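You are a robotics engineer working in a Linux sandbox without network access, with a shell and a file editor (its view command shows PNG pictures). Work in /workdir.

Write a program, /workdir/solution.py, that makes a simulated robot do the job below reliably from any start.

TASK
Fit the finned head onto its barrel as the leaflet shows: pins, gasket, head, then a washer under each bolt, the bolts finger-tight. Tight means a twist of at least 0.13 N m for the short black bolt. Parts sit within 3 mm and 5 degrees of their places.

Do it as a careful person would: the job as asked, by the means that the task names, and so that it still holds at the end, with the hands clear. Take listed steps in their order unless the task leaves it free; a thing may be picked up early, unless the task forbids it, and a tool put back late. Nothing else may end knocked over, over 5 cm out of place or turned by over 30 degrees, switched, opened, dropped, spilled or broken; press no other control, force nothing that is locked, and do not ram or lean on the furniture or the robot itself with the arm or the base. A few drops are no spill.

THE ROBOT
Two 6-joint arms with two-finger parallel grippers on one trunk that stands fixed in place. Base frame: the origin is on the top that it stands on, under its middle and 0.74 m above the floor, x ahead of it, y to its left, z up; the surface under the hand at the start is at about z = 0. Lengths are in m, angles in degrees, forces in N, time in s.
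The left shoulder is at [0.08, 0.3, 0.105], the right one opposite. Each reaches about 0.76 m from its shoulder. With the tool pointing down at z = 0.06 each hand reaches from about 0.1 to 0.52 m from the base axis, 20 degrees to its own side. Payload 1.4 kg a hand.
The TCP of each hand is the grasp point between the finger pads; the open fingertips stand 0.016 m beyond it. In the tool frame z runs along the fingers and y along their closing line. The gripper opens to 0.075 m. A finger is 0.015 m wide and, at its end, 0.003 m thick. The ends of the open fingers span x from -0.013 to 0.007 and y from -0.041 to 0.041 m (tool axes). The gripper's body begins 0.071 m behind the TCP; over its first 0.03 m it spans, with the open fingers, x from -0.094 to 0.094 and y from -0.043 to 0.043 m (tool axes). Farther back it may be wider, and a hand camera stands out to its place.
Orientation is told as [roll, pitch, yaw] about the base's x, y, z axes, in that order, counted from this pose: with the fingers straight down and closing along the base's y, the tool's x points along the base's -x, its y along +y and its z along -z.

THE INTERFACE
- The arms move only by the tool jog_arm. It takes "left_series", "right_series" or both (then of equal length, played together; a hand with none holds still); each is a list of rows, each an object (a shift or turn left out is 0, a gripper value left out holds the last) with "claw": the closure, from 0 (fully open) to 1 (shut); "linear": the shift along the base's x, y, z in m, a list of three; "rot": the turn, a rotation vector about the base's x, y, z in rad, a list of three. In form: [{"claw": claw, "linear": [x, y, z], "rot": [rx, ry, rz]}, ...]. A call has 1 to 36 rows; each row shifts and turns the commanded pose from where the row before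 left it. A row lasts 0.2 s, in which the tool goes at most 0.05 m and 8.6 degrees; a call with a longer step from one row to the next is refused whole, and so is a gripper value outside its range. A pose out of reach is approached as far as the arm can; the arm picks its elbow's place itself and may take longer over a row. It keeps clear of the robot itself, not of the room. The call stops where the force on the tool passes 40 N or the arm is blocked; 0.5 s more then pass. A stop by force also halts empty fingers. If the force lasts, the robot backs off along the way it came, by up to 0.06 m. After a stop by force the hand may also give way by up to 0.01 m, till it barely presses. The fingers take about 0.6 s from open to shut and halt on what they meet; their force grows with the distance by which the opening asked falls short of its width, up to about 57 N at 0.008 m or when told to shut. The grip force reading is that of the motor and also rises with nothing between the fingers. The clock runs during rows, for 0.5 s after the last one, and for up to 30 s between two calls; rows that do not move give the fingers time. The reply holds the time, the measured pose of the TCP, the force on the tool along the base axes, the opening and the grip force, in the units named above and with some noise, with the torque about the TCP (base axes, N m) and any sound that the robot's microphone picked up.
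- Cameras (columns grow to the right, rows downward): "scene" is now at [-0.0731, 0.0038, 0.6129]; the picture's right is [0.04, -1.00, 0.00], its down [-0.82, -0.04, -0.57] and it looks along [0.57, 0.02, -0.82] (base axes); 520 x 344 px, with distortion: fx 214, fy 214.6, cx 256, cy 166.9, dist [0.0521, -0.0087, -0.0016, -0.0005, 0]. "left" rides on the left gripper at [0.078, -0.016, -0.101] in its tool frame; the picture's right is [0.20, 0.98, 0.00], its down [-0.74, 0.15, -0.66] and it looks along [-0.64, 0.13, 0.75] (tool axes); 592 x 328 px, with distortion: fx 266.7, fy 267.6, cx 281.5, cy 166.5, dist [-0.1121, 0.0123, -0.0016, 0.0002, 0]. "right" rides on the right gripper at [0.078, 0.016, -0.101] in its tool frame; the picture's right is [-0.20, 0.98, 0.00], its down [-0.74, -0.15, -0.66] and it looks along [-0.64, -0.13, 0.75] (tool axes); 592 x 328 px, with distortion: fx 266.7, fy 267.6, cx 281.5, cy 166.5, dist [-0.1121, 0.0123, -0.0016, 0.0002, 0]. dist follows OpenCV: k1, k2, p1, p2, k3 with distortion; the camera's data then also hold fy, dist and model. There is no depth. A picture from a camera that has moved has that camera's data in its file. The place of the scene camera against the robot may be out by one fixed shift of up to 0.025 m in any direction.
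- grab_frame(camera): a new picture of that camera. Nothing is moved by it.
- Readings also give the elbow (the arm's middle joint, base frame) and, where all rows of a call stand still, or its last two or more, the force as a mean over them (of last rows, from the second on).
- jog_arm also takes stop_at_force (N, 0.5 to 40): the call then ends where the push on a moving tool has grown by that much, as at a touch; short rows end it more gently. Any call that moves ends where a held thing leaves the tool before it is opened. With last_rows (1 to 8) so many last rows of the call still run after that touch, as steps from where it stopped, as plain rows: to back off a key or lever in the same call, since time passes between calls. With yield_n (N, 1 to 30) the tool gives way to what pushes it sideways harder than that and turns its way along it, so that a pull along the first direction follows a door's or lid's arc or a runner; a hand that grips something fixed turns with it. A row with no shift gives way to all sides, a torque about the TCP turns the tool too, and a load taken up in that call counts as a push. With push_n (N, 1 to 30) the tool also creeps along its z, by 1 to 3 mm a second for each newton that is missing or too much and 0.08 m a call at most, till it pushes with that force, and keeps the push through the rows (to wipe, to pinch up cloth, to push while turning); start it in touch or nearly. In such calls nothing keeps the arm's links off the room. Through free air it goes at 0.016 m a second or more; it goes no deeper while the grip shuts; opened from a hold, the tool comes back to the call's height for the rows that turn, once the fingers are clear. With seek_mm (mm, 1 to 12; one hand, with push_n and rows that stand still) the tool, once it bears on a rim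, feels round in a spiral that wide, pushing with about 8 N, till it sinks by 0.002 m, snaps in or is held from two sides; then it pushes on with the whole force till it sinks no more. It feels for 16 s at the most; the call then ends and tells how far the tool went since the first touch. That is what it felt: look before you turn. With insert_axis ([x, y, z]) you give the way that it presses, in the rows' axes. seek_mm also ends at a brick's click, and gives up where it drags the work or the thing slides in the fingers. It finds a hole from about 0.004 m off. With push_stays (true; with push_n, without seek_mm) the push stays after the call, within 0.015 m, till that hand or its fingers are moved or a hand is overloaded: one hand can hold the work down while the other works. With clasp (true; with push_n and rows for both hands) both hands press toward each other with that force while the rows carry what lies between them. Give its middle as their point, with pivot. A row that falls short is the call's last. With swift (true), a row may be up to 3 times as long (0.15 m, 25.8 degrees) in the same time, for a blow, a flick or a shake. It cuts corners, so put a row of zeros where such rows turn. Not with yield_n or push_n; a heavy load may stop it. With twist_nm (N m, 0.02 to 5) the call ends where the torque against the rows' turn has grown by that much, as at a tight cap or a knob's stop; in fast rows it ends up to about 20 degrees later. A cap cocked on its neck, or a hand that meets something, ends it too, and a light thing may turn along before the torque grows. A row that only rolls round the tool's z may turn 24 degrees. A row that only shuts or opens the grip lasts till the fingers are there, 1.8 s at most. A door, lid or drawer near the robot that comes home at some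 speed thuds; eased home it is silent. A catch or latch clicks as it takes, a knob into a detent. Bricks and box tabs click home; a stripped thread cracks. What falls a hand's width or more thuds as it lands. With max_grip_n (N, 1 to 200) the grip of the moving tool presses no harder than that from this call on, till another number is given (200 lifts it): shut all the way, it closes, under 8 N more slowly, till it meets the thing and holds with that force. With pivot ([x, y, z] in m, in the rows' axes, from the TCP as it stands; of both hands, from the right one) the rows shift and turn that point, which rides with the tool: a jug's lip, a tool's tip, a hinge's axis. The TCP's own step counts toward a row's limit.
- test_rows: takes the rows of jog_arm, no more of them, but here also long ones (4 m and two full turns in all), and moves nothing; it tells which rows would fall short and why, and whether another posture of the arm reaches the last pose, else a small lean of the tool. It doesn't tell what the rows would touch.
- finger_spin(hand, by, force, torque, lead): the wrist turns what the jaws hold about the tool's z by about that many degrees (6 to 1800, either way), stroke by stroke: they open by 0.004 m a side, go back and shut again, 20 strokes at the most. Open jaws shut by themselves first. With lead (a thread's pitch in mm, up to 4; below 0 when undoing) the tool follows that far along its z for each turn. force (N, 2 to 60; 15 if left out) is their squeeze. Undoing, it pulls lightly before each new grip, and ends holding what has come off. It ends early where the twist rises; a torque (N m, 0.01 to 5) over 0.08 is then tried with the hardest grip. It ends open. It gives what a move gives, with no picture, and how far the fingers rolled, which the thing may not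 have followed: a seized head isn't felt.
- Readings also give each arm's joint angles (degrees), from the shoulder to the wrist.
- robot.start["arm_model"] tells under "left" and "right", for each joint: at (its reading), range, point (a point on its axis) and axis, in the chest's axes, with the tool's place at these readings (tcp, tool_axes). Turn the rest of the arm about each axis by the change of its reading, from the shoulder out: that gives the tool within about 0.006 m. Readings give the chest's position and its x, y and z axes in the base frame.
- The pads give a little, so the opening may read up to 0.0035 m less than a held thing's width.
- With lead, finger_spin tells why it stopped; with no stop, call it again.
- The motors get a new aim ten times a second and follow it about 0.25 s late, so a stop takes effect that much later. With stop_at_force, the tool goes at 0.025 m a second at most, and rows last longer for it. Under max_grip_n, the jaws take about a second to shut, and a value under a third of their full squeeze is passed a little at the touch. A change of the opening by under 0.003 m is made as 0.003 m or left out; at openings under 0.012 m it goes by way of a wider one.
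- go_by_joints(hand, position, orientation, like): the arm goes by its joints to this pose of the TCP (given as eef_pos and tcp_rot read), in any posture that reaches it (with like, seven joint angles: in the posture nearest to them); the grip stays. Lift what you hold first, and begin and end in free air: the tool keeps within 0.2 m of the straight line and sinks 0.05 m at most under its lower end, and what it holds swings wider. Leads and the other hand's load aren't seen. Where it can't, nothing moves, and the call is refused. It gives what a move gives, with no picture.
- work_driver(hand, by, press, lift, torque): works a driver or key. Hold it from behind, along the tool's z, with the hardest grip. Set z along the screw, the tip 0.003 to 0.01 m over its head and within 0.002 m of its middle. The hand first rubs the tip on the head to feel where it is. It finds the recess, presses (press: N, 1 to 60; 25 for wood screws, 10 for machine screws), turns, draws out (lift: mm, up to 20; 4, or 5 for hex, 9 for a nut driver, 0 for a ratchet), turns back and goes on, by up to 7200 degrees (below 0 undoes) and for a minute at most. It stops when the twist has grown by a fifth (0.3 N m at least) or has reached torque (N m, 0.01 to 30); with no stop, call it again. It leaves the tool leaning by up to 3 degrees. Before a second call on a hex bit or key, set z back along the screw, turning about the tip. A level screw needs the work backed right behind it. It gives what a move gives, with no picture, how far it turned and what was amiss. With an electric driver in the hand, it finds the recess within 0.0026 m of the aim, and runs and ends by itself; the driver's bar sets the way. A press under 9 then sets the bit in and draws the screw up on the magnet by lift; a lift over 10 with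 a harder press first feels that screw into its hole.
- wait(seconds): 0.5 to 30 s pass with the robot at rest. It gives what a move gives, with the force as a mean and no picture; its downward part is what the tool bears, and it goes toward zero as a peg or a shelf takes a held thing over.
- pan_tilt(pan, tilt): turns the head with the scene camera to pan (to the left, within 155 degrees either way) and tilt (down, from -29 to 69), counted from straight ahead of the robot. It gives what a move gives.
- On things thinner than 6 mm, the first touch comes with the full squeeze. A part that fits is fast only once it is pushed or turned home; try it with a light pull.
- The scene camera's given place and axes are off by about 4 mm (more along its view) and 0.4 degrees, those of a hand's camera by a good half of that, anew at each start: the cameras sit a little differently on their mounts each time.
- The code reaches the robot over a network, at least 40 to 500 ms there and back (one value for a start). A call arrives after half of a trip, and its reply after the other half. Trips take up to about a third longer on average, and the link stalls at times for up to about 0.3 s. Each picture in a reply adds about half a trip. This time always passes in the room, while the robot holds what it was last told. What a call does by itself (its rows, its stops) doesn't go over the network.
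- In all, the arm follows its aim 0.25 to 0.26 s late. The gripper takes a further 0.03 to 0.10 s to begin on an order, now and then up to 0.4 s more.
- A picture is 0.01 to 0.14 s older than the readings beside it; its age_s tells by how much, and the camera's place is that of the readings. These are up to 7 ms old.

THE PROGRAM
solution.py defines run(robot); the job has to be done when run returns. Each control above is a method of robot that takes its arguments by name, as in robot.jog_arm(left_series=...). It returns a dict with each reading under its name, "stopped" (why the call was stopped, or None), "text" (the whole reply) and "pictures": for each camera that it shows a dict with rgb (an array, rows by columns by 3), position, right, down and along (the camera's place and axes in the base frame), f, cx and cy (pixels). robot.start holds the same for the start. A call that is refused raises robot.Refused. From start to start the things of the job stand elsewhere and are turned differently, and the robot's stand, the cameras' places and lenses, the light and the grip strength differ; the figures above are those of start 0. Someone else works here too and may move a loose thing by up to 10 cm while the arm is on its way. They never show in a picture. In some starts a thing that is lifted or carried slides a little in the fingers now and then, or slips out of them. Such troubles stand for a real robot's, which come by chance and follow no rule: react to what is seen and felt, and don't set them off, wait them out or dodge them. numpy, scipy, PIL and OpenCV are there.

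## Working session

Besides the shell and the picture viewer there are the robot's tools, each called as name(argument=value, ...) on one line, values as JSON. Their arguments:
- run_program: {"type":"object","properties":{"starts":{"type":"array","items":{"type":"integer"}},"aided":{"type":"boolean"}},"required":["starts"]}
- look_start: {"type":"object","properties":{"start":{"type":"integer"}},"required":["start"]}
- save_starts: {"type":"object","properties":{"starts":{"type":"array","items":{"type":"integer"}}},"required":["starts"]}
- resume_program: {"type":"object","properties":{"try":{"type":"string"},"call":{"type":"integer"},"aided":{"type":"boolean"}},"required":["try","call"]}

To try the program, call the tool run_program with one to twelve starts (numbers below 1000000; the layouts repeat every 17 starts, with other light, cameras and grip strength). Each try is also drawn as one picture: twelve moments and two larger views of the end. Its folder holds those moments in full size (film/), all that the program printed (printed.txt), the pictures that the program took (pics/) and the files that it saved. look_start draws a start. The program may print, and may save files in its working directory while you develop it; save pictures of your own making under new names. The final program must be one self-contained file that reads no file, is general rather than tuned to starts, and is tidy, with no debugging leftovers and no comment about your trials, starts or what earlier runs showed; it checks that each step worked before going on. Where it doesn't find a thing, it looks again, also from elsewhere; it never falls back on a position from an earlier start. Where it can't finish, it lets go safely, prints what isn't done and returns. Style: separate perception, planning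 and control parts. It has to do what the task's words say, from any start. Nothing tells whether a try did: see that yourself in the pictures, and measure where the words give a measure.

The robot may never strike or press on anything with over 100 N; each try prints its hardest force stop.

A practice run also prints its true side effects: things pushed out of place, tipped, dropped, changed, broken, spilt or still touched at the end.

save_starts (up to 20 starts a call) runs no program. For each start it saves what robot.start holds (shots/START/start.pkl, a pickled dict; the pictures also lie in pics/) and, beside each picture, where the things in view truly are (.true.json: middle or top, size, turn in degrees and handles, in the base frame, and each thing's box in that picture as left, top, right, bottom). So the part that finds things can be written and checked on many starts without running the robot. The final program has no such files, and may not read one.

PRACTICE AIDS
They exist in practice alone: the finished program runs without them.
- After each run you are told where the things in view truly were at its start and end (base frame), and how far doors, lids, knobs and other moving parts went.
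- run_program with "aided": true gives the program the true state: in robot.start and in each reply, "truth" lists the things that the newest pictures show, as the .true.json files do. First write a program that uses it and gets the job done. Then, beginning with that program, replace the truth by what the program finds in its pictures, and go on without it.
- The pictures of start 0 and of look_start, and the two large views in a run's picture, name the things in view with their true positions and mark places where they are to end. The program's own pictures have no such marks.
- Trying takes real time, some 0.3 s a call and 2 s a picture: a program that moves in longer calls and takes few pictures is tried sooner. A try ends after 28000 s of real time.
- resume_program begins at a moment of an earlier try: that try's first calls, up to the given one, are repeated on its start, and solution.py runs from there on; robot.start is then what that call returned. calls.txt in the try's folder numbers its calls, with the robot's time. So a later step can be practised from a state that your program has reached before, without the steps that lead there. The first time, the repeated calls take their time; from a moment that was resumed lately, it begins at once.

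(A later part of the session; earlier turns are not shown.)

```bash
cd /workdir/dev; cat m/i_job.py
```

```text
# ---------------------------------------------------------------- control: the job

GRIP_FORCE = {"pin": 35, "gasket": 35, "head": 200, "washer": 22, "bolt": 45}
# How many millimetres from its mark a part may be when it is lowered, and where else it is tried if it doesn't go in.
AIM_SLACK = {"pin": 0.6, "gasket": 0.5, "head": 0.5, "washer": 0.6, "bolt": 0.6}
OTHER_AIMS = np.array([(0, 0), (0, 0), (1.3, 0), (-1.3, 0), (0, 1.3), (0, -1.3)]) * MM
EMPTY_WIDTH, WIDTH_SLACK, SPIN_GRIP, WASHER_SHORT = 0.004, 0.0034, 25, 0.0006
# The twists that tell of a bolt's coming home and that prove it tight in spite of the joints' friction,
# and the turn by which its thread is used up.
RISING_TWIST, TIGHT_TWIST, USUAL_TURN = 0.125, 0.3, 1700


class Job(Workplace):
    """Fits the parts one by one, and checks each."""

    def __init__(self, robot):
        super().__init__(robot)
        self.tried, self.taken_from, self.watching_from = {}, None, None
        self.turned = [0] * len(BOLT_HOLES)

    # -- taking a part

    def is_on_stack(self, part):
        return self.bench.is_over_stack(part.middle)

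    def plan(self, name, seat, tried):
        """The loose part that is easiest to bring to a seat, and the plan for it."""
        goal, plans = self.bench["barrel"].pose @ seat, []
        for part in [part for part in self.bench.all(name) if self.is_on_stack(part)] or self.bench.all(name):
            planners = [GripPlanner(arm, name, goal, self.obstacles(arm, [part], PARKED), tried)
                        for arm in self.nearer_first(part.pose[:3, 3])]
            plans.append((part, planners))
        searches = [(part, functools.partial(planner.transfer, part.pose)) for part, planners in plans for planner in planners]
        searches += [(part, functools.partial(planner.detour, part.pose, onward))
                     for part, planners in plans for planner in planners for onward in planners]
        best, limit = None, 25
        for part, search_under in searches:
            plan = search_under(limit)
            if plan:
                best, limit = (part, plan), plan.cost - 0.3
        if best is None:
            self.lose(plans[0][0])
            raise Trouble(f"no grip reaches the {name}")
        say('PLAN', name, best[1].arm.side, 'cost %.1f' % best[1].cost, 'detour' * (best[1].rest is not None), 'at', best[0].middle * 1e3, 'tilt %.0f -> %.0f' % tuple(np.arcsin(-(p @ best[1].grip.pose)[2, 0]) / DEG for p in (best[1].start, best[1].goal)))  # DEV
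        return best

    def look_again(self, part, pictures):
        """Where pictures from close by show a loose part to be now, or None."""
        if part.name in FRONTS:
            shape, leeway = self.bench.shape(part), spread(4, 1.5)
            fit = track(pictures, part.pose, shape, leeway, (8, 6, 4, 3, 2, 2))
            fit = fit if fit.score > 0.7 else locate(pictures[-1], [part.pose], shape, 40)
            say('   look', part.name, 'score %.2f shown %.2f' % (fit.score, fit.shown), untwist(inv(part.pose) @ fit.pose) / U6)  # DEV
            return fit.pose if fit.score > 0.6 and fit.shown > 0.25 else None
        found = PartFinder(part.name, pictures, self.bench, self.is_on_stack(part)).confirm(part.pose)
        return found and found.pose

    def lose(self, part):
        """Notes that a part isn't where it was taken to be."""
        self.bench.things.remove(part)
        self.bench.disproved.append(part)
        self.last_seen[part.name] = part.middle

    def approach(self, part, plan):
        """Brings the open hand round a part, looking twice on the way; tells whether the plan still holds."""
        arm, grip, pictures = plan.arm, plan.grip, []
        landmarks = [thing for thing in self.bench.all(*LANDMARKS[:1 if self.is_on_stack(part) else None]) if thing is not part]
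        self.go(arm, arm.kin.solve(shift(0, 0, HOVER) @ plan.start @ grip.pose, 0.5), width=max(grip.opening, 0.045))
        for height in (0.022, 0):
            pictures.append(self.aligned_picture(arm, landmarks)[0])
            pose = self.look_again(part, pictures)
            if pose is None:
                self.withdraw(arm)
                self.lose(part)
                raise Trouble(f"a {part.name} isn't where it was")
            part.pose = pose
            start = min(like_poses(part.name, pose), key=lambda p: norm(p - plan.start))
            change, plan.start = gap(plan.start, start), start
            if norm(change[:3]) > 0.005 or norm(change[3:]) > 10 * DEG:
                self.withdraw(arm)
                return False
            hand = start @ grip.pose
            if height:
                arm.slide(shift(0, 0, height) @ hand, 0.3, width=grip.opening)
        arm.settle(shift(0, 0, arm.pose[2, 3] - hand[2, 3]) @ hand, slack=1.2, height_slack=4, twist_slack=3, rounds=4)
        arm.slide(hand)
        if norm(gap(hand, arm.pose)[:3]) < 0.009:
            arm.settle(hand, slack=1.0, height_slack=0.9, twist_slack=3, rounds=4)
        say('   at grip', gap(hand, arm.pose) / U6, 'F', arm.force)  # DEV
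        if norm(gap(hand, arm.pose)[:3]) > 0.0045:
            raise Trouble(f"the hand doesn't get to the {part.name}")
        return True

    def take(self, part, plan):
        arm, grip = plan.arm, plan.grip
        arm.grip(0, GRIP_FORCE[part.name])
        if part.name == "washer" and arm.width > grip.width + WIDTH_SLACK / 2:     # it has caught the boss as well
            arm.grip(grip.opening)
            arm.settle(shift(0, 0, 0.0013) @ arm.pose, slack=1.2, height_slack=0.5, rounds=4)
            arm.grip(0, GRIP_FORCE[part.name])
        say('   gripped', arm.width)  # DEV
        if abs(arm.width - grip.width) > WIDTH_SLACK:
            arm.grip(grip.opening)
            self.withdraw(arm)
            self.lose(part)
            raise Trouble(f"the fingers didn't close on the {part.name} as planned")
        self.bench.things.remove(part)
        self.calibration.forget(part)
        offset = place(inv(arm.pose) @ plan.start @ grip.pose, PINCH) - PINCH
        plan.held = part.pose = shift(offset[0], 0, offset[2]) @ inv(grip.pose)
        arm.part, self.taken_from = part, plan.start
        arm.rise(HOVER)
        self.check_hold(arm)

    @staticmethod
    def check_hold(arm):
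        if arm.width < EMPTY_WIDTH:
            raise Trouble(f"the {arm.part.name} has slipped out of the fingers")

    def let_go(self, arm, opening, height=0.0):
        """Opens the hand; the part counts as missing till it is seen again."""
        part, arm.part = arm.part, None
        part.pose = arm.pose @ part.pose
        self.last_seen[part.name] = part.middle
        arm.rest()
        arm.grip(opening)
        if height:
            arm.rise(height)
        return part

    def set_down(self, arm, hand, opening):
        """Carries the part in hand to where it rests when the hand has a certain pose, and lets go of it."""
        self.go(arm, arm.kin.solve(shift(0, 0, HOVER) @ hand, 0))
        self.check_hold(arm)
        self.aligned_picture(arm, self.bench.all(*LANDMARKS), [block.corners() for block in arm.part.blocks(arm.pose)])
        arm.slide(shift(0, 0, 0.006) @ hand)
        arm.settle(shift(0, 0, 0.006) @ hand, slack=1.5, rounds=3)
        arm.lower(0.009)
        return self.let_go(arm, opening, HOVER)

    def lay_down(self, plan):
        """Lays the part in hand on the free spot of a detour."""
        part = self.set_down(plan.arm, plan.goal @ inv(plan.held), plan.grip.opening)
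        part.pose = shift(*(part.middle - Thing(part.name, plan.rest).middle)[:2]) @ plan.rest
        self.bench.things.append(part)

    def fetch(self, name, seat, tried):
        """Takes a part in hand in such a way that it can be fitted; gives the plan."""
        for _ in range(6):
            part, plan = self.plan(name, seat, tried)
            tried.append(plan)
            if self.approach(part, plan):
                self.take(part, plan)
                if plan.rest is None:
                    return plan
                self.lay_down(plan)
            tried.pop()
        raise Trouble(f"no hold was got on a {name}")

    # -- fitting it

    def post_watcher(self, arm, hand):
        """Sets the other arm's camera where it will see the part in hand over the stack, across this hand's own view.

        Where there is no room for it, the part is fitted without.
        """
        watcher, part = arm.partner, arm.part
        postures = [arm.kin.solve(shift(0, 0, up) @ hand, 0) for up in (0, 0.025)]
        marks = place(hand @ part.pose, marks_of(part.name)[:None if part.name in FRONTS else 3])
        own_eye, here = place(hand, arm.kin.mount[:3, 3]), watcher.kin.true(watcher.q) @ watcher.kin.mount

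        def liking(camera):
            rays = unit((marks.mean(0) - [camera[:3, 3], own_eye]) * (1, 1, 0))
            return (part.name not in FRONTS) * abs(np.cross(*rays)[2]) + 0.12 * np.allclose(camera, here)

        def allowed(q):
            return all(min(self.apart(watcher, q, other_q), self.apart(arm, other_q, q)) > 0.022 for other_q in postures)
        cover = arm_blocks(arm.kin, postures[0], arm.width) + self.bench.blocks()
        for _ in range(2):
            hulls = arm.hulls() + [block.corners() for block in part.blocks(arm.pose)]
            try:
                self.view_stack(watcher, marks, cover, hulls, liking, allowed)
                self.watching_from = watcher.q
                return
            except NoRoom:
                self.park(arm)

    def stack_pictures(self, arm, part):
        """The picture that a hand takes of a part over the stack, and the other hand's if that is watching."""
        watcher, hulls = arm.partner, [block.corners() for block in part.blocks()]
        pictures = [arm.picture() if part.name in FRONTS else self.aligned_picture(arm, [self.bench["barrel"]], hulls)[0]]
        if self.watching_from is not None and np.abs(watcher.q - self.watching_from).max() < 3:
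            body = [block.corners() for block in arm_blocks(arm.kin, arm.q, arm.width)[4:6]]
            pictures.append(watcher.picture().without(arm.hulls() + body))
        return pictures

    def measure(self, plan, fit_part=True):
        """Sets the hand's pose right by the stack, and finds how the part sits in the hand."""
        arm, part = plan.arm, plan.arm.part
        self.check_hold(arm)
        pictures = self.stack_pictures(arm, Thing(part.name, arm.pose @ part.pose))
        if not fit_part:
            return
        shape, first = self.bench.shape(Thing(part.name, arm.pose @ plan.held)), pictures[:1 if part.name in FRONTS else 2]
        fit = fit_in_hand(first, arm.pose, plan.held, shape)
        if fit.score < 0.6:
            slipped = fit_slipped(first, arm.pose, plan.held, shape)
            say('   slipped?', 'support %.2f -> %.2f' % (fit.support, slipped.support), untwist(inv(plan.held) @ slipped.pose) / U6)  # DEV
            if slipped.support > fit.support + 0.12:
                fit, plan.held = slipped, slipped.pose
        if part.name in FRONTS:
            if fit.score < 0.5:
                raise Trouble(f"the {part.name} isn't seen in the hand")
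            say('   own fit %.2f %.2f' % (fit.score, fit.shown), untwist(inv(plan.held) @ fit.pose) / U6)  # DEV
            plan.held = fit.pose
            fit = track(pictures[-1:], arm.pose @ fit.pose, shape, spread(1.5, 0.4), (4, 3, 2, 2))
            fit.pose = inv(arm.pose) @ fit.pose
        part.pose = fit.pose if fit.score > 0.5 else plan.held
        say('   measure', part.name, 'score %.2f shown %.2f' % (fit.score, fit.shown), untwist(inv(plan.held) @ fit.pose) / U6, dev_miss(Thing(part.name, arm.pose @ part.pose)))  # DEV

    def line_up(self, plan, mark):
        """Brings the part to a mark over its seat, by what the cameras see."""
        arm, part = plan.arm, plan.arm.part
        slack = AIM_SLACK[part.name]
        for _ in range(5):
            arm.settle(mark @ inv(part.pose), part.pose[:3, 3], slack, 1.2, 0.45 if part.name in FRONTS else 6)
            self.measure(plan, fit_part=part.name != "pin")
            miss = gap(arm.pose @ part.pose, mark) / spread(1, 1)
            say('   miss', miss, dev_miss(Thing(part.name, arm.pose @ part.pose)))  # DEV
            if norm(miss[:2]) < slack + 0.15 and abs(miss[2]) < 2 and norm(miss[3:5]) < 2 and (part.name not in FRONTS or abs(miss[5]) < 0.6):
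                return

    @staticmethod
    def bring_down(plan):
        """Lowers the part in hand into its seat, feeling for the way where it catches; tells whether it is in."""
        arm, part = plan.arm, plan.arm.part
        entry, release = FITTING[part.name]

        def height():
            return (arm.pose @ part.pose - plan.goal)[2, 3]

        def aside():
            return norm((arm.pose @ part.pose - plan.goal)[:2, 3])

        def is_in():
            return height() < max(release + 0.0035, entry - 0.009) and aside() < 0.007
        is_bolt = part.name == "bolt"
        if is_bolt:     # step by step, since it drags its washer along if it is pressed down beside the hole
            arm.lower(height() - entry + 0.007)
            say('   entered to %.1f' % (height() * 1e3), 'F', arm.force, (arm.pose @ part.pose - plan.goal)[:2, 3] * 1e3)  # DEV
            if height() > entry - 0.003:
                return False
            arm.lower(0.007)
            say('   further to %.1f' % (height() * 1e3), 'F', arm.force, (arm.pose @ part.pose - plan.goal)[:2, 3] * 1e3)  # DEV
        if not is_bolt or is_in():
            arm.lower(height() - max(release, entry - 0.014) + 0.0035)
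            say('   lowered to %.1f' % (height() * 1e3), 'F', arm.force, (arm.pose @ part.pose - plan.goal)[:2, 3] * 1e3, arm.width)  # DEV
        for _ in range(2):
            if part.name != "gasket" and not is_in() and aside() < (0.003 if is_bolt else 0.005):
                arm.feel_for_hole()
                say('   sought to %.1f' % (height() * 1e3), (arm.pose @ part.pose - plan.goal)[:2, 3] * 1e3, arm.width)  # DEV
        if not is_in():
            return False
        if height() > release + 0.0035:
            arm.rise(release - height())
        return True

    def fit_in(self, plan, hole):
        """Carries the part in hand to its seat, lowers it in and lets go."""
        arm, part = plan.arm, plan.arm.part
        entry = FITTING[part.name][0]

        def hand(height):
            return shift(0, 0, entry + height) @ plan.goal @ inv(part.pose)
        self.watching_from = None
        if part.name != "washer":
            self.post_watcher(arm, hand(0.004))
        self.go(arm, arm.kin.solve(hand(0.022), 0), speed=0.5 if part.name == "head" else 0.7)
        for aside in OTHER_AIMS:
            self.measure(plan)
            dev_fault(part.name)  # DEV
            arm.slide(hand(0.0045))
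            mark = plan.goal @ shift(*aside, entry + 0.0035)
            if part.name == "washer":
                mark[:2, 3] += WASHER_SHORT * unit((arm.pose @ arm.kin.mount - mark)[:2, 3])
                mark[:2, 3] += DEV.get('off', 0) * unit(RANDOM.normal(size=2)) * (len(self.tried.get(("washer", hole), [])) < 2)  # DEV
            if part.name == "bolt": mark[:2, 3] += DEV.get('boff', 0) * unit(RANDOM.normal(size=2)) * (DEV.setdefault(('b', hole), part) is part and not DEV.get(('c', hole))); DEV['c', hole] = 1  # DEV
            self.line_up(plan, mark)
            if part.name == "washer" or self.bring_down(plan):
                return self.let_go(arm, plan.grip.opening, 0.04)
            arm.rise((hand(0.022) - arm.pose)[2, 3])
            if part.name == "bolt":
                self.follow_washer(plan, hole)
        raise Trouble(f"the {part.name} doesn't go in")

    def follow_washer(self, plan, hole):
        """Aims the bolt in hand anew at its washer, which it may have pushed."""
        washer, seat = self.fitted("washer", hole), self.seat("washer", hole)
        pose = find_on_stack(self.stack_pictures(plan.arm, Thing("bolt", plan.arm.pose @ plan.arm.part.pose)), "washer", seat)
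        if not is_seated("washer", pose, seat):
            raise Trouble("a washer has been pushed aside")
        washer.pose = shift(*(inv(seat) @ pose)[:2, 3]) @ SEATS["washer"][hole]
        plan.goal[:2, 3] = pose[:2, 3]

    def seat(self, name, hole):
        return self.bench["barrel"].pose @ SEATS[name][hole]

    def accept(self, name, hole, pose):
        """Counts a part as fitted if it has been seen on its seat; tells whether it has."""
        if not is_seated(name, pose, self.seat(name, hole)):
            return False
        aside = (inv(self.seat(name, hole)) @ pose)[:2, 3] * (name == "washer")
        self.bench["barrel"].fitted.append(Thing(name, shift(*aside) @ SEATS[name][hole]))
        return True

    def glance_at_seat(self, arm, name, hole):
        """Tells whether the cameras, from where they are, see a part on its seat."""
        pictures = self.stack_pictures(arm, Thing(name, self.seat(name, hole)))
        return self.accept(name, hole, find_on_stack(pictures[-1:] if name in FRONTS else pictures, name, self.seat(name, hole)))

    def look_at_seat(self, name, hole):
        """Tells whether a part is on its seat, as seen from two sides; notes one that is elsewhere on the stack."""
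        pictures = self.seat_pictures(Thing(name, self.seat(name, hole)))
        pose = find_on_stack(pictures, name, self.seat(name, hole))
        if self.accept(name, hole, pose):
            return True
        if pose is not None:
            self.bench.things.append(Thing(name, pose))
        elif name not in FRONTS:
            self.note_parts(name, pictures, self.bench["barrel"].pose[:3, 3], 0.065, on_stack=True)
        return False

    # -- mishaps

    def withdraw(self, arm):
        """Lifts a hand clear of what is round it."""
        for _ in range(3):
            if self.room(arm).round_all(arm.q) > 0.012:
                return
            try:
                arm.rise(0.03)
            except Trouble:
                arm.travel([Room.lifted(arm.q, 5)])

    def put_away(self, arm):
        """Sets the part in hand down where it was taken from or, if that was a rack's hole, on a free spot."""
        part = arm.part
        hands = [self.taken_from @ inv(part.pose)] if part.name not in RACK_HOLES or lies(self.taken_from) else []
        for spot, _ in GripPlanner(arm, part.name, None, self.obstacles(arm)).free_spots() if part.name not in FRONTS else []:
            hand = turn(2, azimuth(arm.kin, spot) - azimuth(arm.kin, arm.pose[:3, 3])) @ arm.pose
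            points = np.vstack([*(block.corners() for block in part.blocks(hand)), place(hand, FINGER_EDGE)])
            hands.append(shift(*spot - np.r_[place(hand, PINCH)[:2], points[:, 2].min()]) @ hand)
        hand = next((hand for hand in hands if all(arm.kin.solve(shift(0, 0, up) @ hand, 1) is not None for up in (0, HOVER))), None)
        if hand is None:
            raise Trouble(f"there is no place to put the {part.name} down")
        rest = hand @ part.pose
        self.set_down(arm, hand, min(arm.width + 0.012, OPEN_WIDTH))
        if part.name not in FRONTS:
            self.bench.things.append(Thing(part.name, rest))

    def recover(self):
        """Frees the hands after a mishap."""
        for arm in self.arms:
            if arm.part:
                arm.rest()
            if arm.part and arm.width < EMPTY_WIDTH:
                self.let_go(arm, 0.02)
            elif not arm.part and arm.is_shut:
                arm.grip(arm.width + 0.012)
            self.withdraw(arm)
            if arm.part:
                self.put_away(arm)
        if self.doubts_barrel:
            self.doubts_barrel = False
            self.find_again("barrel")

    # -- one part after the other

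    def fitted(self, name, hole):
        return min((part for part in self.bench["barrel"].fitted if part.name == name),
                   key=lambda part: norm((part.pose - SEATS[name][hole])[:3, 3]))

    def aim_for(self, name, hole):
        """Where a part is brought down: a bolt has to pass its washer, which may lie a little aside."""
        aside = (self.fitted("washer", hole).pose - SEATS[name][hole])[:2, 3] if name == "bolt" else np.zeros(2)
        return shift(*aside - unit(aside) * min(norm(aside) / 2, 0.0006)) @ SEATS[name][hole]

    def check_washer(self, hole):
        """Sets a washer right again if a bolt has pushed it aside."""
        self.bench["barrel"].fitted.remove(self.fitted("washer", hole))
        self.last_seen["washer"] = self.seat("washer", hole)[:3, 3]
        self.persist(self.fit_part, "washer", hole, tries=5)

    def fit_part(self, name, hole):
        """Makes one try at fitting a part."""
        tried = self.tried.setdefault((name, hole), [])
        if self.missing(name) and self.bench.is_over_stack(self.last_seen[name]) and self.look_at_seat(name, hole):
            return
        if self.missing(name):
            (self.find_again if name in FRONTS else self.search_for)(name)
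        if name == "bolt" and tried and not any(map(self.is_on_stack, self.bench.all(name))):
            self.check_washer(hole)
        plan = self.fetch(name, self.aim_for(name, hole), tried)
        self.fit_in(plan, hole)
        if not (self.glance_at_seat(plan.arm, name, hole) or self.look_at_seat(name, hole)):
            raise Trouble(f"the {name} isn't on its seat")

    # -- turning the bolts

    def plan_strokes(self, bolt, top):
        """The arm that turns a bolt best, its hand's lean, and the headings at which each stroke begins and ends."""
        barrel = self.bench["barrel"]
        barrel.fitted.remove(bolt)
        plans = [(*spinning(arm.kin, self.obstacles(arm, other_at=PARKED), top), arm) for arm in self.arms]
        barrel.fitted.append(bolt)
        cost, *strokes, arm = min(plans, key=lambda plan: plan[0])
        if not strokes:
            raise Failure("no arm can turn a bolt")
        say('SPIN', arm.side, 'cost %.1f' % cost, strokes[0], strokes[1] - strokes[2])  # DEV
        return arm, *strokes

    def tighten(self, hole):
        """Turns a bolt down stroke by stroke; near the end of its thread, each stroke feels for the twist."""
        barrel, bolt = self.bench["barrel"], self.fitted("bolt", hole)
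        tight = shift(0, 0, -LOOSE_BOLT_RISE) @ SEATS["bolt"][hole]
        top = place(barrel.pose @ tight, BOLT_LENGTH * Z)
        arm, lean, first, last = self.plan_strokes(bolt, top)

        def hand(heading, up=0.0):
            return spin_pose(top + Z * (up + max(LOOSE_BOLT_RISE - self.turned[hole] / 360 * THREAD_LEAD, 0)), heading, lean)

        def stroke(step):
            return [arm.solve(hand(heading)) for heading in np.linspace(first, last, round((first - last) / step) + 1)]
        self.park(arm.partner)
        self.go(arm, arm.kin.solve(hand(first, 0.03), 0), width=SPIN_OPENING)
        self.doubts_barrel = not self.aligned_picture(arm, [barrel])[1]
        arm.slide(hand(first))
        near_end = self.turned[hole] > 0
        while True:
            arm.settle(hand(first), slack=2.5, height_slack=2, twist_slack=8, rounds=3)
            if near_end and self.feels_tight(arm, stroke(6)):
                break
            self.turned[hole] += first - last
            if not near_end:
                arm.sweep(stroke(15), 0, SPIN_GRIP)
            say('   stroke', '%.0f' % self.turned[hole], 'w', arm.width, 'Tz', arm.torque[2], (place(arm.pose, PINCH) - place(hand(last), PINCH)) * 1e3, 'F', arm.force)  # DEV
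            if not self.holds_bolt(arm):
                raise Trouble("the fingers don't hold the bolt's head")
            if self.turned[hole] > 2 * USUAL_TURN:
                self.turned[hole] = 0
                raise Trouble("a bolt doesn't get tight")
            near_end = arm.torque[2] > RISING_TWIST or self.turned[hole] + first - last > USUAL_TURN
            arm.sweep(stroke(15)[::-1], SPIN_OPENING)
        arm.grip(SPIN_OPENING)
        arm.rise(0.04)
        bolt.pose = tight
        down = Thing("bolt", barrel.pose @ tight)
        if (stands_proud(self.stack_pictures(arm, down), down.pose)
                and stands_proud(self.seat_pictures(Thing("bolt", shift(0, 0, 0.015) @ down.pose)), down.pose)):
            raise Trouble("a bolt is stuck before it is down")

    @staticmethod
    def holds_bolt(arm):
        return 0.013 < arm.width < 0.022

    def feels_tight(self, arm, way):
        """Turns a bolt in small steps with a firm grip; tells whether the twist rises as at a tight bolt."""
        arm.grip(0, GRIP_FORCE["bolt"])
        for last, q in zip(way, way[1:]):
            arm.run([arm.dragging(q, q - last)] * 2)
            say('      twist', arm.torque[2], arm.width)  # DEV
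            if arm.torque[2] > TIGHT_TWIST and self.holds_bolt(arm):
                arm.rest()
                return True
        return False

    # -- the whole job

    def persist(self, step, *arguments, tries=3):
        """Tries a step till it works."""
        for attempt in range(tries):
            try:
                if attempt:
                    self.recover()
                return step(*arguments)
            except Failure:
                raise
            except Exception as trouble:
                print(f"trying again, because {trouble}")
                dev_retry(True)  # DEV
        raise Failure("it went wrong again and again")

    def clear_hands(self):
        """Lets go of all, and takes the hands out of the way."""
        self.recover()
        for arm in self.arms:
            self.park(arm)


def run(robot):
    job = Job(robot)
    steps = [("look at the hands", job.look_at_hands), ("find the parts", lambda: job.persist(job.survey))]
    steps += [(f"fit {name} {hole + 1}", functools.partial(job.persist, job.fit_part, name, hole, tries=10))
              for name in ("pin", "gasket", "head", "washer", "bolt") for hole in range(len(SEATS[name]))]
    steps += [(f"tighten bolt {hole + 1}", functools.partial(job.persist, job.tighten, hole, tries=5)) for hole in (0, 2, 1, 3)]
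    try:
        while steps:
            steps[0][1]()
            steps.pop(0)
    except Exception as failure:
        print(f"giving up, because {failure}")
    try:
        job.persist(job.clear_hands)
    except Failure:
        steps.append(("clear the hands", None))
    print("not done: " + ", ".join(name for name, _ in steps) if steps else "the job is done")
```

```bash
cd /workdir/dev; cat m/f_grip.py
```

```text
# ---------------------------------------------------------------- planning: grips

PAD = np.array([(x, 0, z) for z in np.arange(3, 15.5, 0.5) for x in np.arange(6, -16, -0.5)
                if z < 14.4 + 0.16 * x and x > -6.5 - 0.88 * (13.5 - z)]) * MM
HOVER, SPIN_OPENING, DETOUR_COST = 0.06, 0.031, 1.5

# Where the parts belong, counted from the barrel; the bolts as they rest before they are turned.
HEAD_TOP = GASKET_THICKNESS + BOSS_HEIGHT
TIGHT_BOLT_Z, LOOSE_BOLT_RISE, THREAD_LEAD = HEAD_TOP + WASHER_THICKNESS - SHANK_LENGTH, 0.0065, 0.0015
SEATS = {"pin": [shift(x, y, -PIN_DEPTH) for x, y in PIN_HOLES],
         "gasket": [shift(0, 0, GASKET_THICKNESS)], "head": [shift(0, 0, GASKET_THICKNESS)],
         "washer": [shift(x, y, HEAD_TOP) for x, y in BOLT_HOLES],
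         "bolt": [shift(x, y, TIGHT_BOLT_Z + LOOSE_BOLT_RISE) for x, y in BOLT_HOLES]}
# How high over its seat a part first meets the stack, and how high over it the fingers let go.
FITTING = {"pin": (0.012, 0.0), "gasket": (0.012, 0.005), "head": (0.01, 0.0), "washer": (0.0, 0.001),
           "bolt": (0.0385, 0.008)}


class Grip:
    """A way to hold a part: the hand's pose in the part's frame, its opening before, the width after, and a cost."""

    def __init__(self, pose, opening, width, cost=0.0):
        self.pose, self.opening, self.width, self.cost = pose, opening, width, cost


def pinch(lean, floor, top, depth=1.0):
    """The hand leaning on a round part, its fingertips down to a floor and at most a depth past the part's axis."""
    pose, side = tool_pose((0, 0, 0), 0, lean), np.sign(lean)
    pad = place(pose, PAD)
    rise = floor - pad[:, 2].min()
    past = pad[:, 0] * side
    return shift(-side * max(past[pad[:, 2] + rise < top].mean(), past.max() - depth), 0, rise) @ pose


def end_grips(floor, top, opening, width, depths, blind_cost):
    """Grips on a rod's upper end; with the hand leaning backward, its camera looks along the rod and misses the tip."""
    upright_grips = [Grip(pinch(lean, floor, top), opening, width, abs(lean - 22) / 60) for lean in (5, 15, 25, 35)]
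    return upright_grips + [Grip(pinch(lean, floor, top, depth), opening, width, cost + 0.4 * k) for k, depth in enumerate(depths)
                            for lean, cost in ((44, 0.5), (52, 0.6), (60, 0.9), (-36, blind_cost), (-45, blind_cost))]


def side_grips(name, places, opening, width):
    """Grips across a rod that lies, good only for laying it down elsewhere."""
    grips = [Grip(shift(0, 0, s) @ turn(1, -90) @ tool_pose((0, 0, 0), heading, lean) @ shift(-0.002 * (lean > 0), 0, -0.011),
                  opening, width, k / 10 + abs(lean) / 100)
             for k, s in enumerate(places) for heading in (0, 180) for lean in (0, -12, 20)]
    shut, body = np.vstack(both_fingers(FINGER_SKIN, width + 0.003)), Thing(name, np.eye(4)).blocks()
    return [grip for grip in grips if min(block.distance(place(grip.pose, shut)).min() for block in body) > 0]


def length_grips(length):
    """Grips on both ends of a rod that lies, for where its sides can't be got at."""
    return [Grip(shift(0, 0, length / 2) @ turn(1, -90) @ tool_pose((0, 0, 0), heading, lean) @ shift(-x, 0, -z),
                 length + 0.012, length - 0.001, 0.8 + lean / 80)
            for heading in (90, 270) for lean, x, z in ((0, 0, 0.011), (20, 0.002, 0.012), (40, 0.0042, 0.0127))]


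GRIPS = {"pin": end_grips(0.0135, PIN_LENGTH, 0.02, 0.0085, (0.0038,), 1.2),
         "bolt": end_grips(0.049, BOLT_LENGTH, 0.028, 0.0177, (0.008, 0.006), 4.5),
         "washer": [Grip(pinch(lean, floor, WASHER_THICKNESS), 0.032, 0.022, cost + lean / 25)
                    for lean in (0, 8, 16, 24, 32) for floor, cost in ((-0.0013, 0), (0.0012, 0.8))],
         "gasket": [Grip(tool_pose((x, y, -0.001), heading, lean) @ shift(0.002, 0, -0.0095), 0.043, width, abs(lean - 12) / 60)
                    for lean in (0, 10, 20, 30) for x, y, width, headings in
                    ((0.0414, -0.003, 0.028, (90, 270)), (-0.0414, -0.003, 0.028, (90, 270)), (0, 0.0394, 0.024, (0, 180)))
                    for heading in headings],
         "head": [Grip(tool_pose((0, 0, 0.046), heading, lean) @ shift(*-PINCH), 0.044, 0.0274, abs(lean - 22) / 60)
                  for lean in (5, 15, 25, 33) for heading in range(0, 360, 15)]}
DETOUR_GRIPS = {"head": GRIPS["head"], "washer": GRIPS["washer"], "gasket": [],
                "pin": side_grips("pin", (0.012,), 0.019, 0.0085) + length_grips(PIN_LENGTH) + GRIPS["pin"][4:],
                "bolt": side_grips("bolt", (0.029, 0.022, 0.015, 0.008), 0.018, 0.008) + side_grips("bolt", (0.056,), 0.028, 0.0177)
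                + length_grips(BOLT_LENGTH) + GRIPS["bolt"][4:]}


def like_poses(name, pose):
    """The poses in which a part looks the same."""
    if name in FRONTS:
        return [pose]
    ends = [np.eye(4)] if name == "bolt" else [np.eye(4), shift(0, 0, BODIES[name][0][3]) @ turn(1, 180)]
    return [pose @ end @ turn(2, spin) for end in ends for spin in range(0, 360, 10)]


class Transfer:
    """A plan for one arm to take a part with a grip and to set it down: on its seat or, as a detour, at a rest."""

    def __init__(self, arm, grip, start, goal, cost, rest=None):
        self.arm, self.grip, self.start, self.goal, self.cost = arm, grip, start, goal, cost
        self.rest, self.held = rest, inv(grip.pose)


class GripPlanner:
    """Chooses how an arm takes and sets down a part among the given obstacles."""

    def __init__(self, arm, name, seat, blocks, failed=()):
        self.arm, self.name, self.seat, self.blocks, self.failed = arm, name, seat, blocks, failed
        self.rooms, self.settings = {}, {}

    def cost(self, grip):
        """A grip costs more once it has gone wrong, and a little more once anything has with this arm."""
        return grip.cost + sum(0.25 + 0.5 * (plan.grip is grip) for plan in self.failed if plan.arm is self.arm)

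    def easiest(self, grip, poses, lift, raised=0.0):
        """The cost of the easiest of a part's poses for a grip, and that pose."""
        if grip.opening not in self.rooms:
            self.rooms[grip.opening] = Room(self.arm.kin, self.blocks, grip.opening)
        room, best = self.rooms[grip.opening], (np.inf, None)
        for pose in poses:
            hand = shift(0, 0, raised) @ pose @ grip.pose
            if hand[2, 2] < -0.45 and abs(hand[2, 1]) < 0.37:
                cost = room.strain(hand, lift) + 5 * hand[2, 1] ** 2
                if cost < best[0]:
                    eye = place(shift(0, 0, 0.03) @ hand, self.arm.kin.mount[:3, 3])
                    cost += 1.5 * (1 - in_sight(eye, place(pose, CORES.get(self.name, [Z * 0.05])) + 0.004 * Z,
                                                self.blocks).mean()) * (raised == 0)
                best = min(best, (cost, pose), key=lambda b: b[0])
        return best

    def taking(self, grip, pose):
        return self.easiest(grip, like_poses(self.name, pose), HOVER)

    def setting(self, grip):
        if grip not in self.settings:
            entry, release = FITTING[self.name]
            self.settings[grip] = self.easiest(grip, like_poses(self.name, self.seat)[:36], entry - release + 0.03, release + 0.003)
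        return self.settings[grip]

    def transfer(self, start, limit):
        """The cheapest plan to bring the part from a pose to its seat, if one costs less than a limit."""
        best = None
        for cost, grip in sorted(((self.cost(grip), grip) for grip in GRIPS[self.name]), key=lambda g: g[0]):
            take, first = self.taking(grip, start) if cost < limit else (np.inf, None)
            put, last = self.setting(grip) if cost + take < limit else (np.inf, None)
            if cost + take + put < limit:
                limit = cost + take + put
                best = Transfer(self.arm, grip, first, last, limit)
        return best

    def free_spots(self, other_arm=None, count=8):
        """Flat places with room round them, the handiest for this arm and the one that follows first."""
        spots = box_corners(np.arange(0.16, 0.47, 0.02), np.arange(-0.42, 0.43, 0.02), [0])
        ground = [block for block in self.blocks if block.corners()[:, 2].max() < 0.01]
        levels = heights(ground, spots[:, None] + ring(0, 0.017 if self.name == "washer" else 0.04, 8))
        spots[:, 2] = levels.max(1)
        room = np.min([block.distance(spots + 0.008 * Z) for block in self.blocks if block not in ground], 0)
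        stretch = np.max([np.abs(norm(spots - arm.kin.base, axis=1) - 0.29) for arm in (self.arm, other_arm or self.arm)], 0)
        merit = (np.minimum(room, 0.065) - 0.12 * stretch + 0.005 * (spots[:, 2] > 0)
                 - (np.ptp(levels, axis=1) > 0.001) - (room < 0.04) - (stretch > 0.17))
        for _ in range(count):
            if merit.max() > -0.5:
                spot = spots[merit.argmax()]
                merit[norm(spots - spot, axis=1) < 0.05] = -1
                yield spot, ground

    def rests(self, start, other_arm):
        """Groups of poses in which a part may be laid down: a large one turned where it is, a small one on a free spot."""
        if self.name in FRONTS:
            near = [block for block in self.blocks if block.corners()[:, 2].max() > start[2, 3] + 0.001]
            for rest in (start @ turn(2, yaw) for yaw in (90, -90, 60, -60, 120, -120, 30, -30, 150, -150)):
                body = skin(Thing(self.name, rest).blocks()[0].corners(), 0.01)
                if min(block.distance(body).min() for block in near) > 0.003:
                    yield [rest]
        else:
            yaws = np.arange(0, 360, 20.0)
            for spot, ground in self.free_spots(other_arm):
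                yield lying(self.name, ground, np.tile(spot, (len(yaws), 1)), yaws) if self.name in KEELS else [shift(*spot)]

    def laying(self, grip, rest):
        poses = [rest, rest @ turn(2, 180)] if lies(rest) else like_poses(self.name, rest)[:36]
        return self.easiest(grip, poses, HOVER, 0.002)

    def detour(self, start, onward_planner, limit):
        """The cheapest plan to lay a part down so that the next planner's arm can take it as its seat needs."""
        least = min(onward_planner.cost(grip) + onward_planner.setting(grip)[0] for grip in GRIPS[self.name])
        takings = [(*self.taking(grip, start), grip) for grip in DETOUR_GRIPS[self.name]
                   if DETOUR_COST + self.cost(grip) + least < limit]
        takings = sorted(((cost + self.cost(grip) + DETOUR_COST, first, grip) for cost, first, grip in takings), key=lambda t: t[0])
        takings, best = [taking for taking in takings if taking[0] + least < limit][:40 if self.name in FRONTS else 8], None
        for rests in self.rests(start, onward_planner.arm) if takings else []:
            for rest in rests:
                onward = onward_planner.transfer(rest, min(limit - takings[0][0], least + 3))
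                for take, first, grip in takings if onward else []:
                    put, last = self.laying(grip, rest) if take + onward.cost < limit else (np.inf, None)
                    if take + put + onward.cost < limit:
                        limit = take + put + onward.cost
                        best = Transfer(self.arm, grip, first, last, limit, rest)
            if best and best.cost < takings[0][0] + least + 1.2:
                break
        return best


def spinning(kin, blocks, top):
    """The cost, the lean and the first and last heading of the best strokes for turning a bolt with its top here."""
    room, headings, best = Room(kin, blocks, SPIN_OPENING), azimuth(kin, top) + np.arange(105, -106, -15), (np.inf,)
    for lean in (6, 13, 20, 27, 34, 41):
        strains = [room.strain(spin_pose(top, heading, lean), 0.03) for heading in headings]
        for steps in (8, 12):
            for k in range(len(headings) - steps):
                cost = max(strains[k:k + steps + 1]) + lean / 30 + 0.3 * (steps == 8)
                best = min(best, (cost, lean, headings[k], headings[k + steps]))
    return best


def spin_pose(top, heading, lean):
    return upright(*top, heading) @ pinch(lean, -0.008, 0)
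```

```bash
cd /workdir/dev; cat m/h_work.py
```

```text
# ---------------------------------------------------------------- control: moving about and looking

LANDMARKS = ("barrel", "gasket", "head", "gasket board", "bolt board")
SMALL_THINGS_LAYER = Block.on(np.eye(4), 0.3, 0, 0, 0.07, 1, 1)


class Workplace:
    """Both arms at the table: leads them about, and finds out with their cameras what is where."""

    def __init__(self, robot):
        self.robot = robot
        self.arms = [Arm(robot, side) for side in ("left", "right")]
        self.arms[0].partner, self.arms[1].partner = self.arms[::-1]
        self.calibration = Calibration([arm.kin for arm in self.arms])
        self.bench, self.scene_offset, self.posts = Bench(), np.zeros(3), {}
        self.last_seen, self.doubts_barrel = {}, False

    def nearer_first(self, point):
        return sorted(self.arms, key=lambda arm: norm(point - arm.kin.base))

    def obstacles(self, arm, but=(), other_at=None):
        other = arm.partner
        return [TABLE, MAST, *arm_blocks(other.kin, other.q if other_at is None else other_at, other.width, ARMS_APART),
                *self.bench.blocks(but)]

    def room(self, arm, width=0.0):
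        load = arm.part and np.vstack([block.corners() for block in arm.part.blocks()])
        return Room(arm.kin, [*self.obstacles(arm), SMALL_THINGS_LAYER], max(arm.width, width), load)

    def apart(self, arm, q, other_q):
        """How much room an arm has from the other one."""
        other = arm.partner
        return Room(arm.kin, arm_blocks(other.kin, other_q, other.width, ARMS_APART), arm.width).round_all(q)

    def go(self, arm, q, **options):
        """Leads an arm through free air; sends the other one to its rest if that is in the way."""
        if np.abs(q - arm.q).max() < 1.5:
            return
        other, width = arm.partner, max(arm.width, options.get("width") or 0)
        if other.part is None and self.apart(arm, q, other.q) < 0.015:
            self.park(other)
        try:
            way = self.room(arm, width).route(arm.q, q)
        except NoRoom:
            if other.part is None and np.abs(other.q - PARKED).max() > 5:
                other.travel(self.room(other).route(other.q, PARKED, thorough=True))
            way = self.room(arm, width).route(arm.q, q, thorough=True)
        arm.travel(way, **options)

    def park(self, arm):
        self.go(arm, PARKED)

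    def aligned_picture(self, arm, things, hulls=()):
        """A picture by which the hand's pose has been set right against known things, and whether that worked."""
        picture = arm.picture()
        leeway = spread(2, 0.4) if things == [self.bench["barrel"]] else spread(0.8, 0.2)
        correction = self.bench.register(picture.without(hulls), things, leeway)
        if correction is not None:
            picture.pose, arm.fix = correction @ picture.pose, correction @ arm.fix
        return picture, correction is not None

    # -- the large things

    def scene_pictures(self):
        for pan, tilt in ((0, 55), (25, 60), (-25, 60), (0, 42)):
            self.robot.pan_tilt(pan=pan, tilt=tilt)
            picture = Picture(self.robot.grab_frame(camera="scene")["pictures"]["scene"])
            picture.pose = shift(*self.scene_offset) @ picture.pose
            yield picture

    def find_from_afar(self, names):
        """Finds large things roughly with the scene camera, whose place is set right by what is known."""
        poses, shapes = {}, {**SHAPES, **{thing.name: thing.outline for thing in self.bench.things}}
        for picture in self.scene_pictures():
            known = [thing for thing in self.bench.all(*LANDMARKS) if thing.name not in names]
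            if known:
                correction = self.bench.register(picture, known, spread(6, 0.4))
                picture.pose = picture.pose if correction is None else correction @ picture.pose
            elif "barrel" not in poses:
                barrel = find_large(picture, "barrel", shapes["barrel"])
                self.scene_offset[2] = 0 if barrel is None else DECK_Z - barrel[2, 3]
                picture.pose = shift(*self.scene_offset) @ picture.pose
            for name in names:
                pose = None if name in poses else find_large(picture, name, shapes[name])
                if pose is not None:
                    poses[name] = upright(*pose[:2, 3], LEVELS[name], yaw_of(pose))
            if len(poses) == len(names):
                return poses
        raise Trouble("not found: " + ", ".join(name for name in names if name not in poses))

    def fit_large(self, picture, thing):
        shape = self.bench.shape(thing)
        if self.calibration.count(kin=picture.kin) < 2:
            return locate(picture, [thing.pose], shape, 56)
        fit = track([picture], thing.pose, shape, spread(3, 0.7), (5, 4, 3, 2, 2))
        if fit.score > 0.75 and self.calibration.count(thing=thing):
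            return fit
        poses = [thing.pose @ turn(2, yaw) for yaw in (-4, -2, 0, 2, 4)]
        anew = locate_level(picture, poses, shape, 28, spread((10, 10, 3), (0.7, 0.7, 3)))
        return anew if anew.score > fit.score + 0.05 else fit

    def sight(self, picture, things):
        """Fits the large things that a hand's picture shows; gives those that were found."""
        found = []
        for thing in things:
            eye, others = picture.pose[:3, 3], self.bench.blocks([thing])
            edges = place(thing.pose, thing.outline(place(inv(thing.pose), eye))[:, :3])
            least = 0.35 if "board" in thing.name else 0.5
            if norm(eye - thing.pose[:3, 3]) > 0.42 or view_of(picture, picture.pose, edges, others).mean() < least:
                continue
            fit = self.fit_large(picture, thing)
            fit.score < 0.7 and say(thing.name, 'score %.2f shown %.2f' % (fit.score, fit.shown), untwist(inv(thing.pose) @ fit.pose) / U6)  # DEV
            if fit.score > 0.6 and fit.shown > 0.3:
                self.calibration.add(picture, thing, fit)
                found.append(thing)
                self.check_front(picture, thing, fit)
        return found

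    def check_front(self, picture, thing, fit):
        if thing.name in FRONTS and not thing.fitted:
            exact = copy.copy(picture)
            exact.pose = thing.pose @ inv(self.calibration.sightings[-1][3])
            thing.front_evidence += front_evidence(exact, thing, self.bench.blocks([thing]))
            if thing.front_evidence < 0:
                self.calibration.turn_round(thing)

    def go_to_best(self, arm, views, merit, wanted, allowed=lambda q: True):
        """Takes the hand's camera to the best of some viewpoints that has room."""
        room = self.room(arm)
        ranked = [q for q, _ in sorted(views, key=lambda v: np.abs(v[0] - arm.q).max() / 4000 - merit(*v))]
        for need in (wanted, 0.7 * wanted):
            for q in itertools.islice((q for q in ranked if room.round_all(q) > need and allowed(q)), 4):
                try:
                    way = room.route(arm.q, q, need)
                except NoRoom:
                    continue
                if np.abs(q - arm.q).max() > 1:
                    arm.travel(way)
                return
        raise NoRoom("no place to look from")

    def calibrate(self, arm):
        """Looks at the barrel from several postures, which shows how the arm differs from its readings."""
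        barrel, pictures = self.bench["barrel"], []
        deck = place(barrel.pose, DECK_OUTLINE[::6, :3])
        views = [(q, camera) for q, camera in viewpoints(arm.kin, [barrel.pose[:3, 3]], (0.17, 0.27), (-10, 30))
                 if unit(camera[:3, 3] - barrel.pose[:3, 3])[2] > 0.6 and view_of(arm.lens, camera, deck, []).mean() > 0.9]
        for _ in range(6):
            first = not pictures
            self.go_to_best(arm, views, lambda q, _: self.calibration.gain(arm.kin, q, barrel) / 16
                            - first * norm(q[4:] - (90, 0)) / 300, (0.06, 0.04, 0.03)[len(pictures)])
            picture = arm.picture()
            views = [view for view in views if np.abs(view[0] - arm.q).max() > 10]
            if self.sight(picture, [barrel]):
                self.scene_offset[:2] = (barrel.pose - barrel.first_pose)[:2, 3]
                for thing in self.bench.things:
                    if not self.calibration.count(thing=thing):
                        thing.pose = shift(*self.scene_offset[:2]) @ thing.first_pose
                if not first:
                    self.sight(picture, self.bench.all(*LANDMARKS[1:]))
                pictures.append(picture)
            if len(pictures) == 3:
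                return pictures
        raise Trouble(f"the {arm.side} hand's camera doesn't find the barrel")

    def make_sure_of_front(self, thing):
        """Looks at a thing from further sides till it is plain which way its front points."""
        for arm in self.nearer_first(thing.pose[:3, 3]) * 2:
            if thing.front_evidence > 0.45 and self.calibration.count(thing=thing):
                return
            others = self.bench.blocks([thing])
            edges = place(thing.pose, thing.outline(Z)[::5, :3])

            def merit(_, camera):
                fronts = [front_view(arm.lens, camera, thing.pose @ turn(2, yaw), thing.name, others) for yaw in (0, 180)]
                return max(fronts) + 2 * min(view_of(arm.lens, camera, edges, others).mean(), 0.8)
            self.park(arm.partner)
            views = [view for view in viewpoints(arm.kin, [edges.mean(0)], (0.17, 0.3), (-10, 45))
                     if np.abs(view[0] - arm.q).max() > 15]
            self.go_to_best(arm, views, merit, 0.03)
            self.sight(arm.picture(), self.bench.all(*LANDMARKS))
        if thing.front_evidence < 0.15:
            raise Trouble(f"the front of the {thing.name} can't be made out")

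    def find_again(self, name):
        """Finds a large thing that isn't where it was; the barrel keeps what has been fitted to it."""
        for arm in self.arms:
            self.park(arm)
        thing = Thing(name, self.find_from_afar([name])[name])
        for old in self.bench.all(name):
            if norm((thing.pose - old.pose)[:2, 3]) < 0.01:
                return
            self.bench.things.remove(old)
            thing = Thing(name, min((thing.pose, thing.pose @ turn(2, 180)), key=lambda pose: norm(pose - old.pose)))
            thing.fitted, thing.front_evidence, self.posts = old.fitted, bool(old.fitted), {}
        self.bench.things.append(thing)
        self.make_sure_of_front(thing)

    def view_stack(self, arm, marks, cover, hulls=(), liking=lambda camera: 0, allowed=lambda q: True, aligning=True):
        """A picture from a place where the hand's camera sees some points on or over the stack, and the stack to align it by."""
        barrel = self.bench["barrel"]
        stack, others = place(barrel.pose, barrel.outline(Z)[::8, :3]), self.bench.blocks([barrel]) * aligning
        if arm not in self.posts:
            self.posts[arm] = list(viewpoints(arm.kin, [barrel.pose[:3, 3] + 0.03 * Z], (0.16, 0.42), (-15, 55), 2500, 150))

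        def shown(camera):
            return view_of(arm.lens, camera, marks, cover).mean(), view_of(arm.lens, camera, stack, others).mean()

        def merit(_, camera):
            sight = marks.mean(0) - camera[:3, 3]
            return (2 * np.minimum(shown(camera), (1, 0.85)).sum() - 4 * max(norm(sight), 0.17)
                    - 2 * abs(unit(sight)[2] + 0.65) + liking(camera))
        views = self.posts[arm] + [(arm.q, arm.kin.true(arm.q) @ arm.kin.mount)]
        views = [(q, camera) for q, camera in views if min(shown(camera)) > 0.35]
        for _ in range(3):
            self.go_to_best(arm, views, merit, 0.03, allowed)
            picture, aligned = self.aligned_picture(arm, [barrel], hulls) if aligning else (arm.picture(), True)
            if aligned:
                say('   view merit %.2f' % merit(0, picture.pose), 'sight', marks.mean(0) - picture.pose[:3, 3])  # DEV
                return picture
            views = [view for view in views if np.abs(view[0] - arm.q).max() > 20]
        self.doubts_barrel = True
        raise Trouble("the barrel isn't where it was")

    def seat_pictures(self, part):
        """Pictures from two sides of a place on the stack where a part may be."""
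        marks, cover = place(part.pose, marks_of(part.name)), self.bench.blocks()
        marks = marks[np.min([block.distance(marks) for block in cover], 0) > 0]
        arm, pictures = self.nearer_first(part.middle)[0], []

        def liking(camera):
            return sum(2 * min(norm((camera - picture.pose)[:3, 3]) / 0.15, 1) for picture in pictures)
        with self.bench.supposing(part):
            self.park(arm.partner)
            for _ in range(2):
                pictures.append(self.view_stack(arm, marks, cover, liking=liking, aligning=part.name not in FRONTS))
        return pictures

    # -- the small parts

    def comb(self, arm, middle, half, count, pictures=(), calibrating=False):
        """Takes pictures till the table round a place has been seen from several sides."""
        grid = box_corners(*[np.arange(-h - 0.1, h + 0.101, 0.02) for h in half], [0])
        weights = np.exp(-norm(np.maximum(np.abs(grid[:, :2]) - half, 0), axis=1) / 0.08)
        spots, blocks, pictures = place(middle, grid), self.bench.blocks(), list(pictures)
        tops = heights([block for thing in self.bench.all(*LANDMARKS) for block in thing.blocks()], spots)
        spots[:, 2] = tops + 0.012
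        weights = weights * within_reach(spots) * np.where(tops > 0.037, 3, 1) * (tops < 0.0385)
        spots, weights = spots[weights > 0], weights[weights > 0]
        coverage = Coverage(spots, weights, blocks)
        views = list(viewpoints(arm.kin, spots[weights > 0.5 * min(weights.max(), 1)], (0.2, 0.3), (-25, 15)))
        for picture in pictures:
            coverage.add(picture)
        for _ in range(count):
            self.go_to_best(arm, views, lambda _, camera: coverage.gain(arm.lens, camera), 0.03)
            pictures.append(arm.picture())
            if calibrating:
                self.sight(pictures[-1], self.bench.all(*LANDMARKS))
            coverage.add(pictures[-1])
        return pictures

    def align(self, pictures):
        for picture in pictures:
            picture.pose = picture.kin.true(picture.q) @ picture.kin.mount
            correction = self.bench.register(picture, self.bench.all(*LANDMARKS), spread(1.2, 0.3))
            picture.pose = picture.pose if correction is None else correction @ picture.pose

    def missing(self, name):
        """How many parts of a kind are neither fitted nor known to lie somewhere."""
        return len(SEATS[name]) - len(self.bench.known(name))

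    def note_parts(self, name, pictures, middle, radius, on_stack=False):
        """Adds the parts that some pictures show round a place to what is known."""
        for part in PartFinder(name, pictures, self.bench, on_stack).find(middle, radius):
            part.trust -= 0.1 * sum(overlap(part, other) for other in self.bench.disproved if other.name == name)
            say('   candidate', name, '%.2f' % part.trust, part.middle * 1e3, 'L' * bool(lies(part.pose)), dev_miss(part)) if part.trust > 0.6 else None  # DEV
            if part.trust > SURE and self.missing(name) and not any(overlap(part, other) for other in self.bench.known(name)):
                self.bench.things.append(part)

    def search_for(self, name):
        """Looks for missing small parts: round where one was last, then all over the table."""
        wanted, last_seen = self.missing(name), self.last_seen[name] * (1, 1, 0)
        tiles = sorted(box_corners((0.3, 0.46), (-0.42, -0.21, 0, 0.21, 0.42), [0]), key=lambda p: norm(p - last_seen))
        for middle in ([last_seen] * 2 + tiles) * 2:
            arm = self.nearer_first(middle)[0]
            self.park(arm.partner)
            pictures = self.comb(arm, shift(*middle), (0.09, 0.09), 4)
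            self.align(pictures)
            self.note_parts(name, pictures, middle, 0.2)
            if self.missing(name) < wanted:
                return
        raise Failure(f"a {name} is nowhere to be found")

    def look_at_hands(self):
        """Finds how the cameras sit on the hands, and takes the arms out of the scene camera's view."""
        for arm in self.arms:
            self.calibration.see_fingers(arm.kin, arm.picture(self.robot.start["pictures"][arm.side]), arm.width)
            arm.travel([PARKED])
            self.calibration.see_fingers(arm.kin, arm.picture(), arm.width)
            arm.grip(0.026)
            arm.picture()

    def survey(self):
        """Calibrates the arms and finds everything."""
        for arm in self.arms:
            self.park(arm)
        poses = self.find_from_afar(list(LEVELS))
        self.bench.things = [Thing(name, poses[name]) for name in LEVELS]
        pictures = {}
        for arm, name in zip(self.arms, ("gasket board", "bolt board")):
            seen = self.calibrate(arm)
            pictures[name] = self.comb(arm, self.bench[name].pose, BODIES[name][0][4:], 6, seen, calibrating=True)
            self.park(arm)
        self.bench["leaflet"].pose = self.find_from_afar(["leaflet"])["leaflet"]
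        for board, names in (("gasket board", ["pin"]), ("bolt board", ["washer", "bolt"])):
            self.align(pictures[board])
            for name in names:
                self.last_seen[name] = self.bench[board].pose[:3, 3]
                self.note_parts(name, pictures[board], self.last_seen[name], 0.26)
        for name in FRONTS:
            self.make_sure_of_front(self.bench[name])
```

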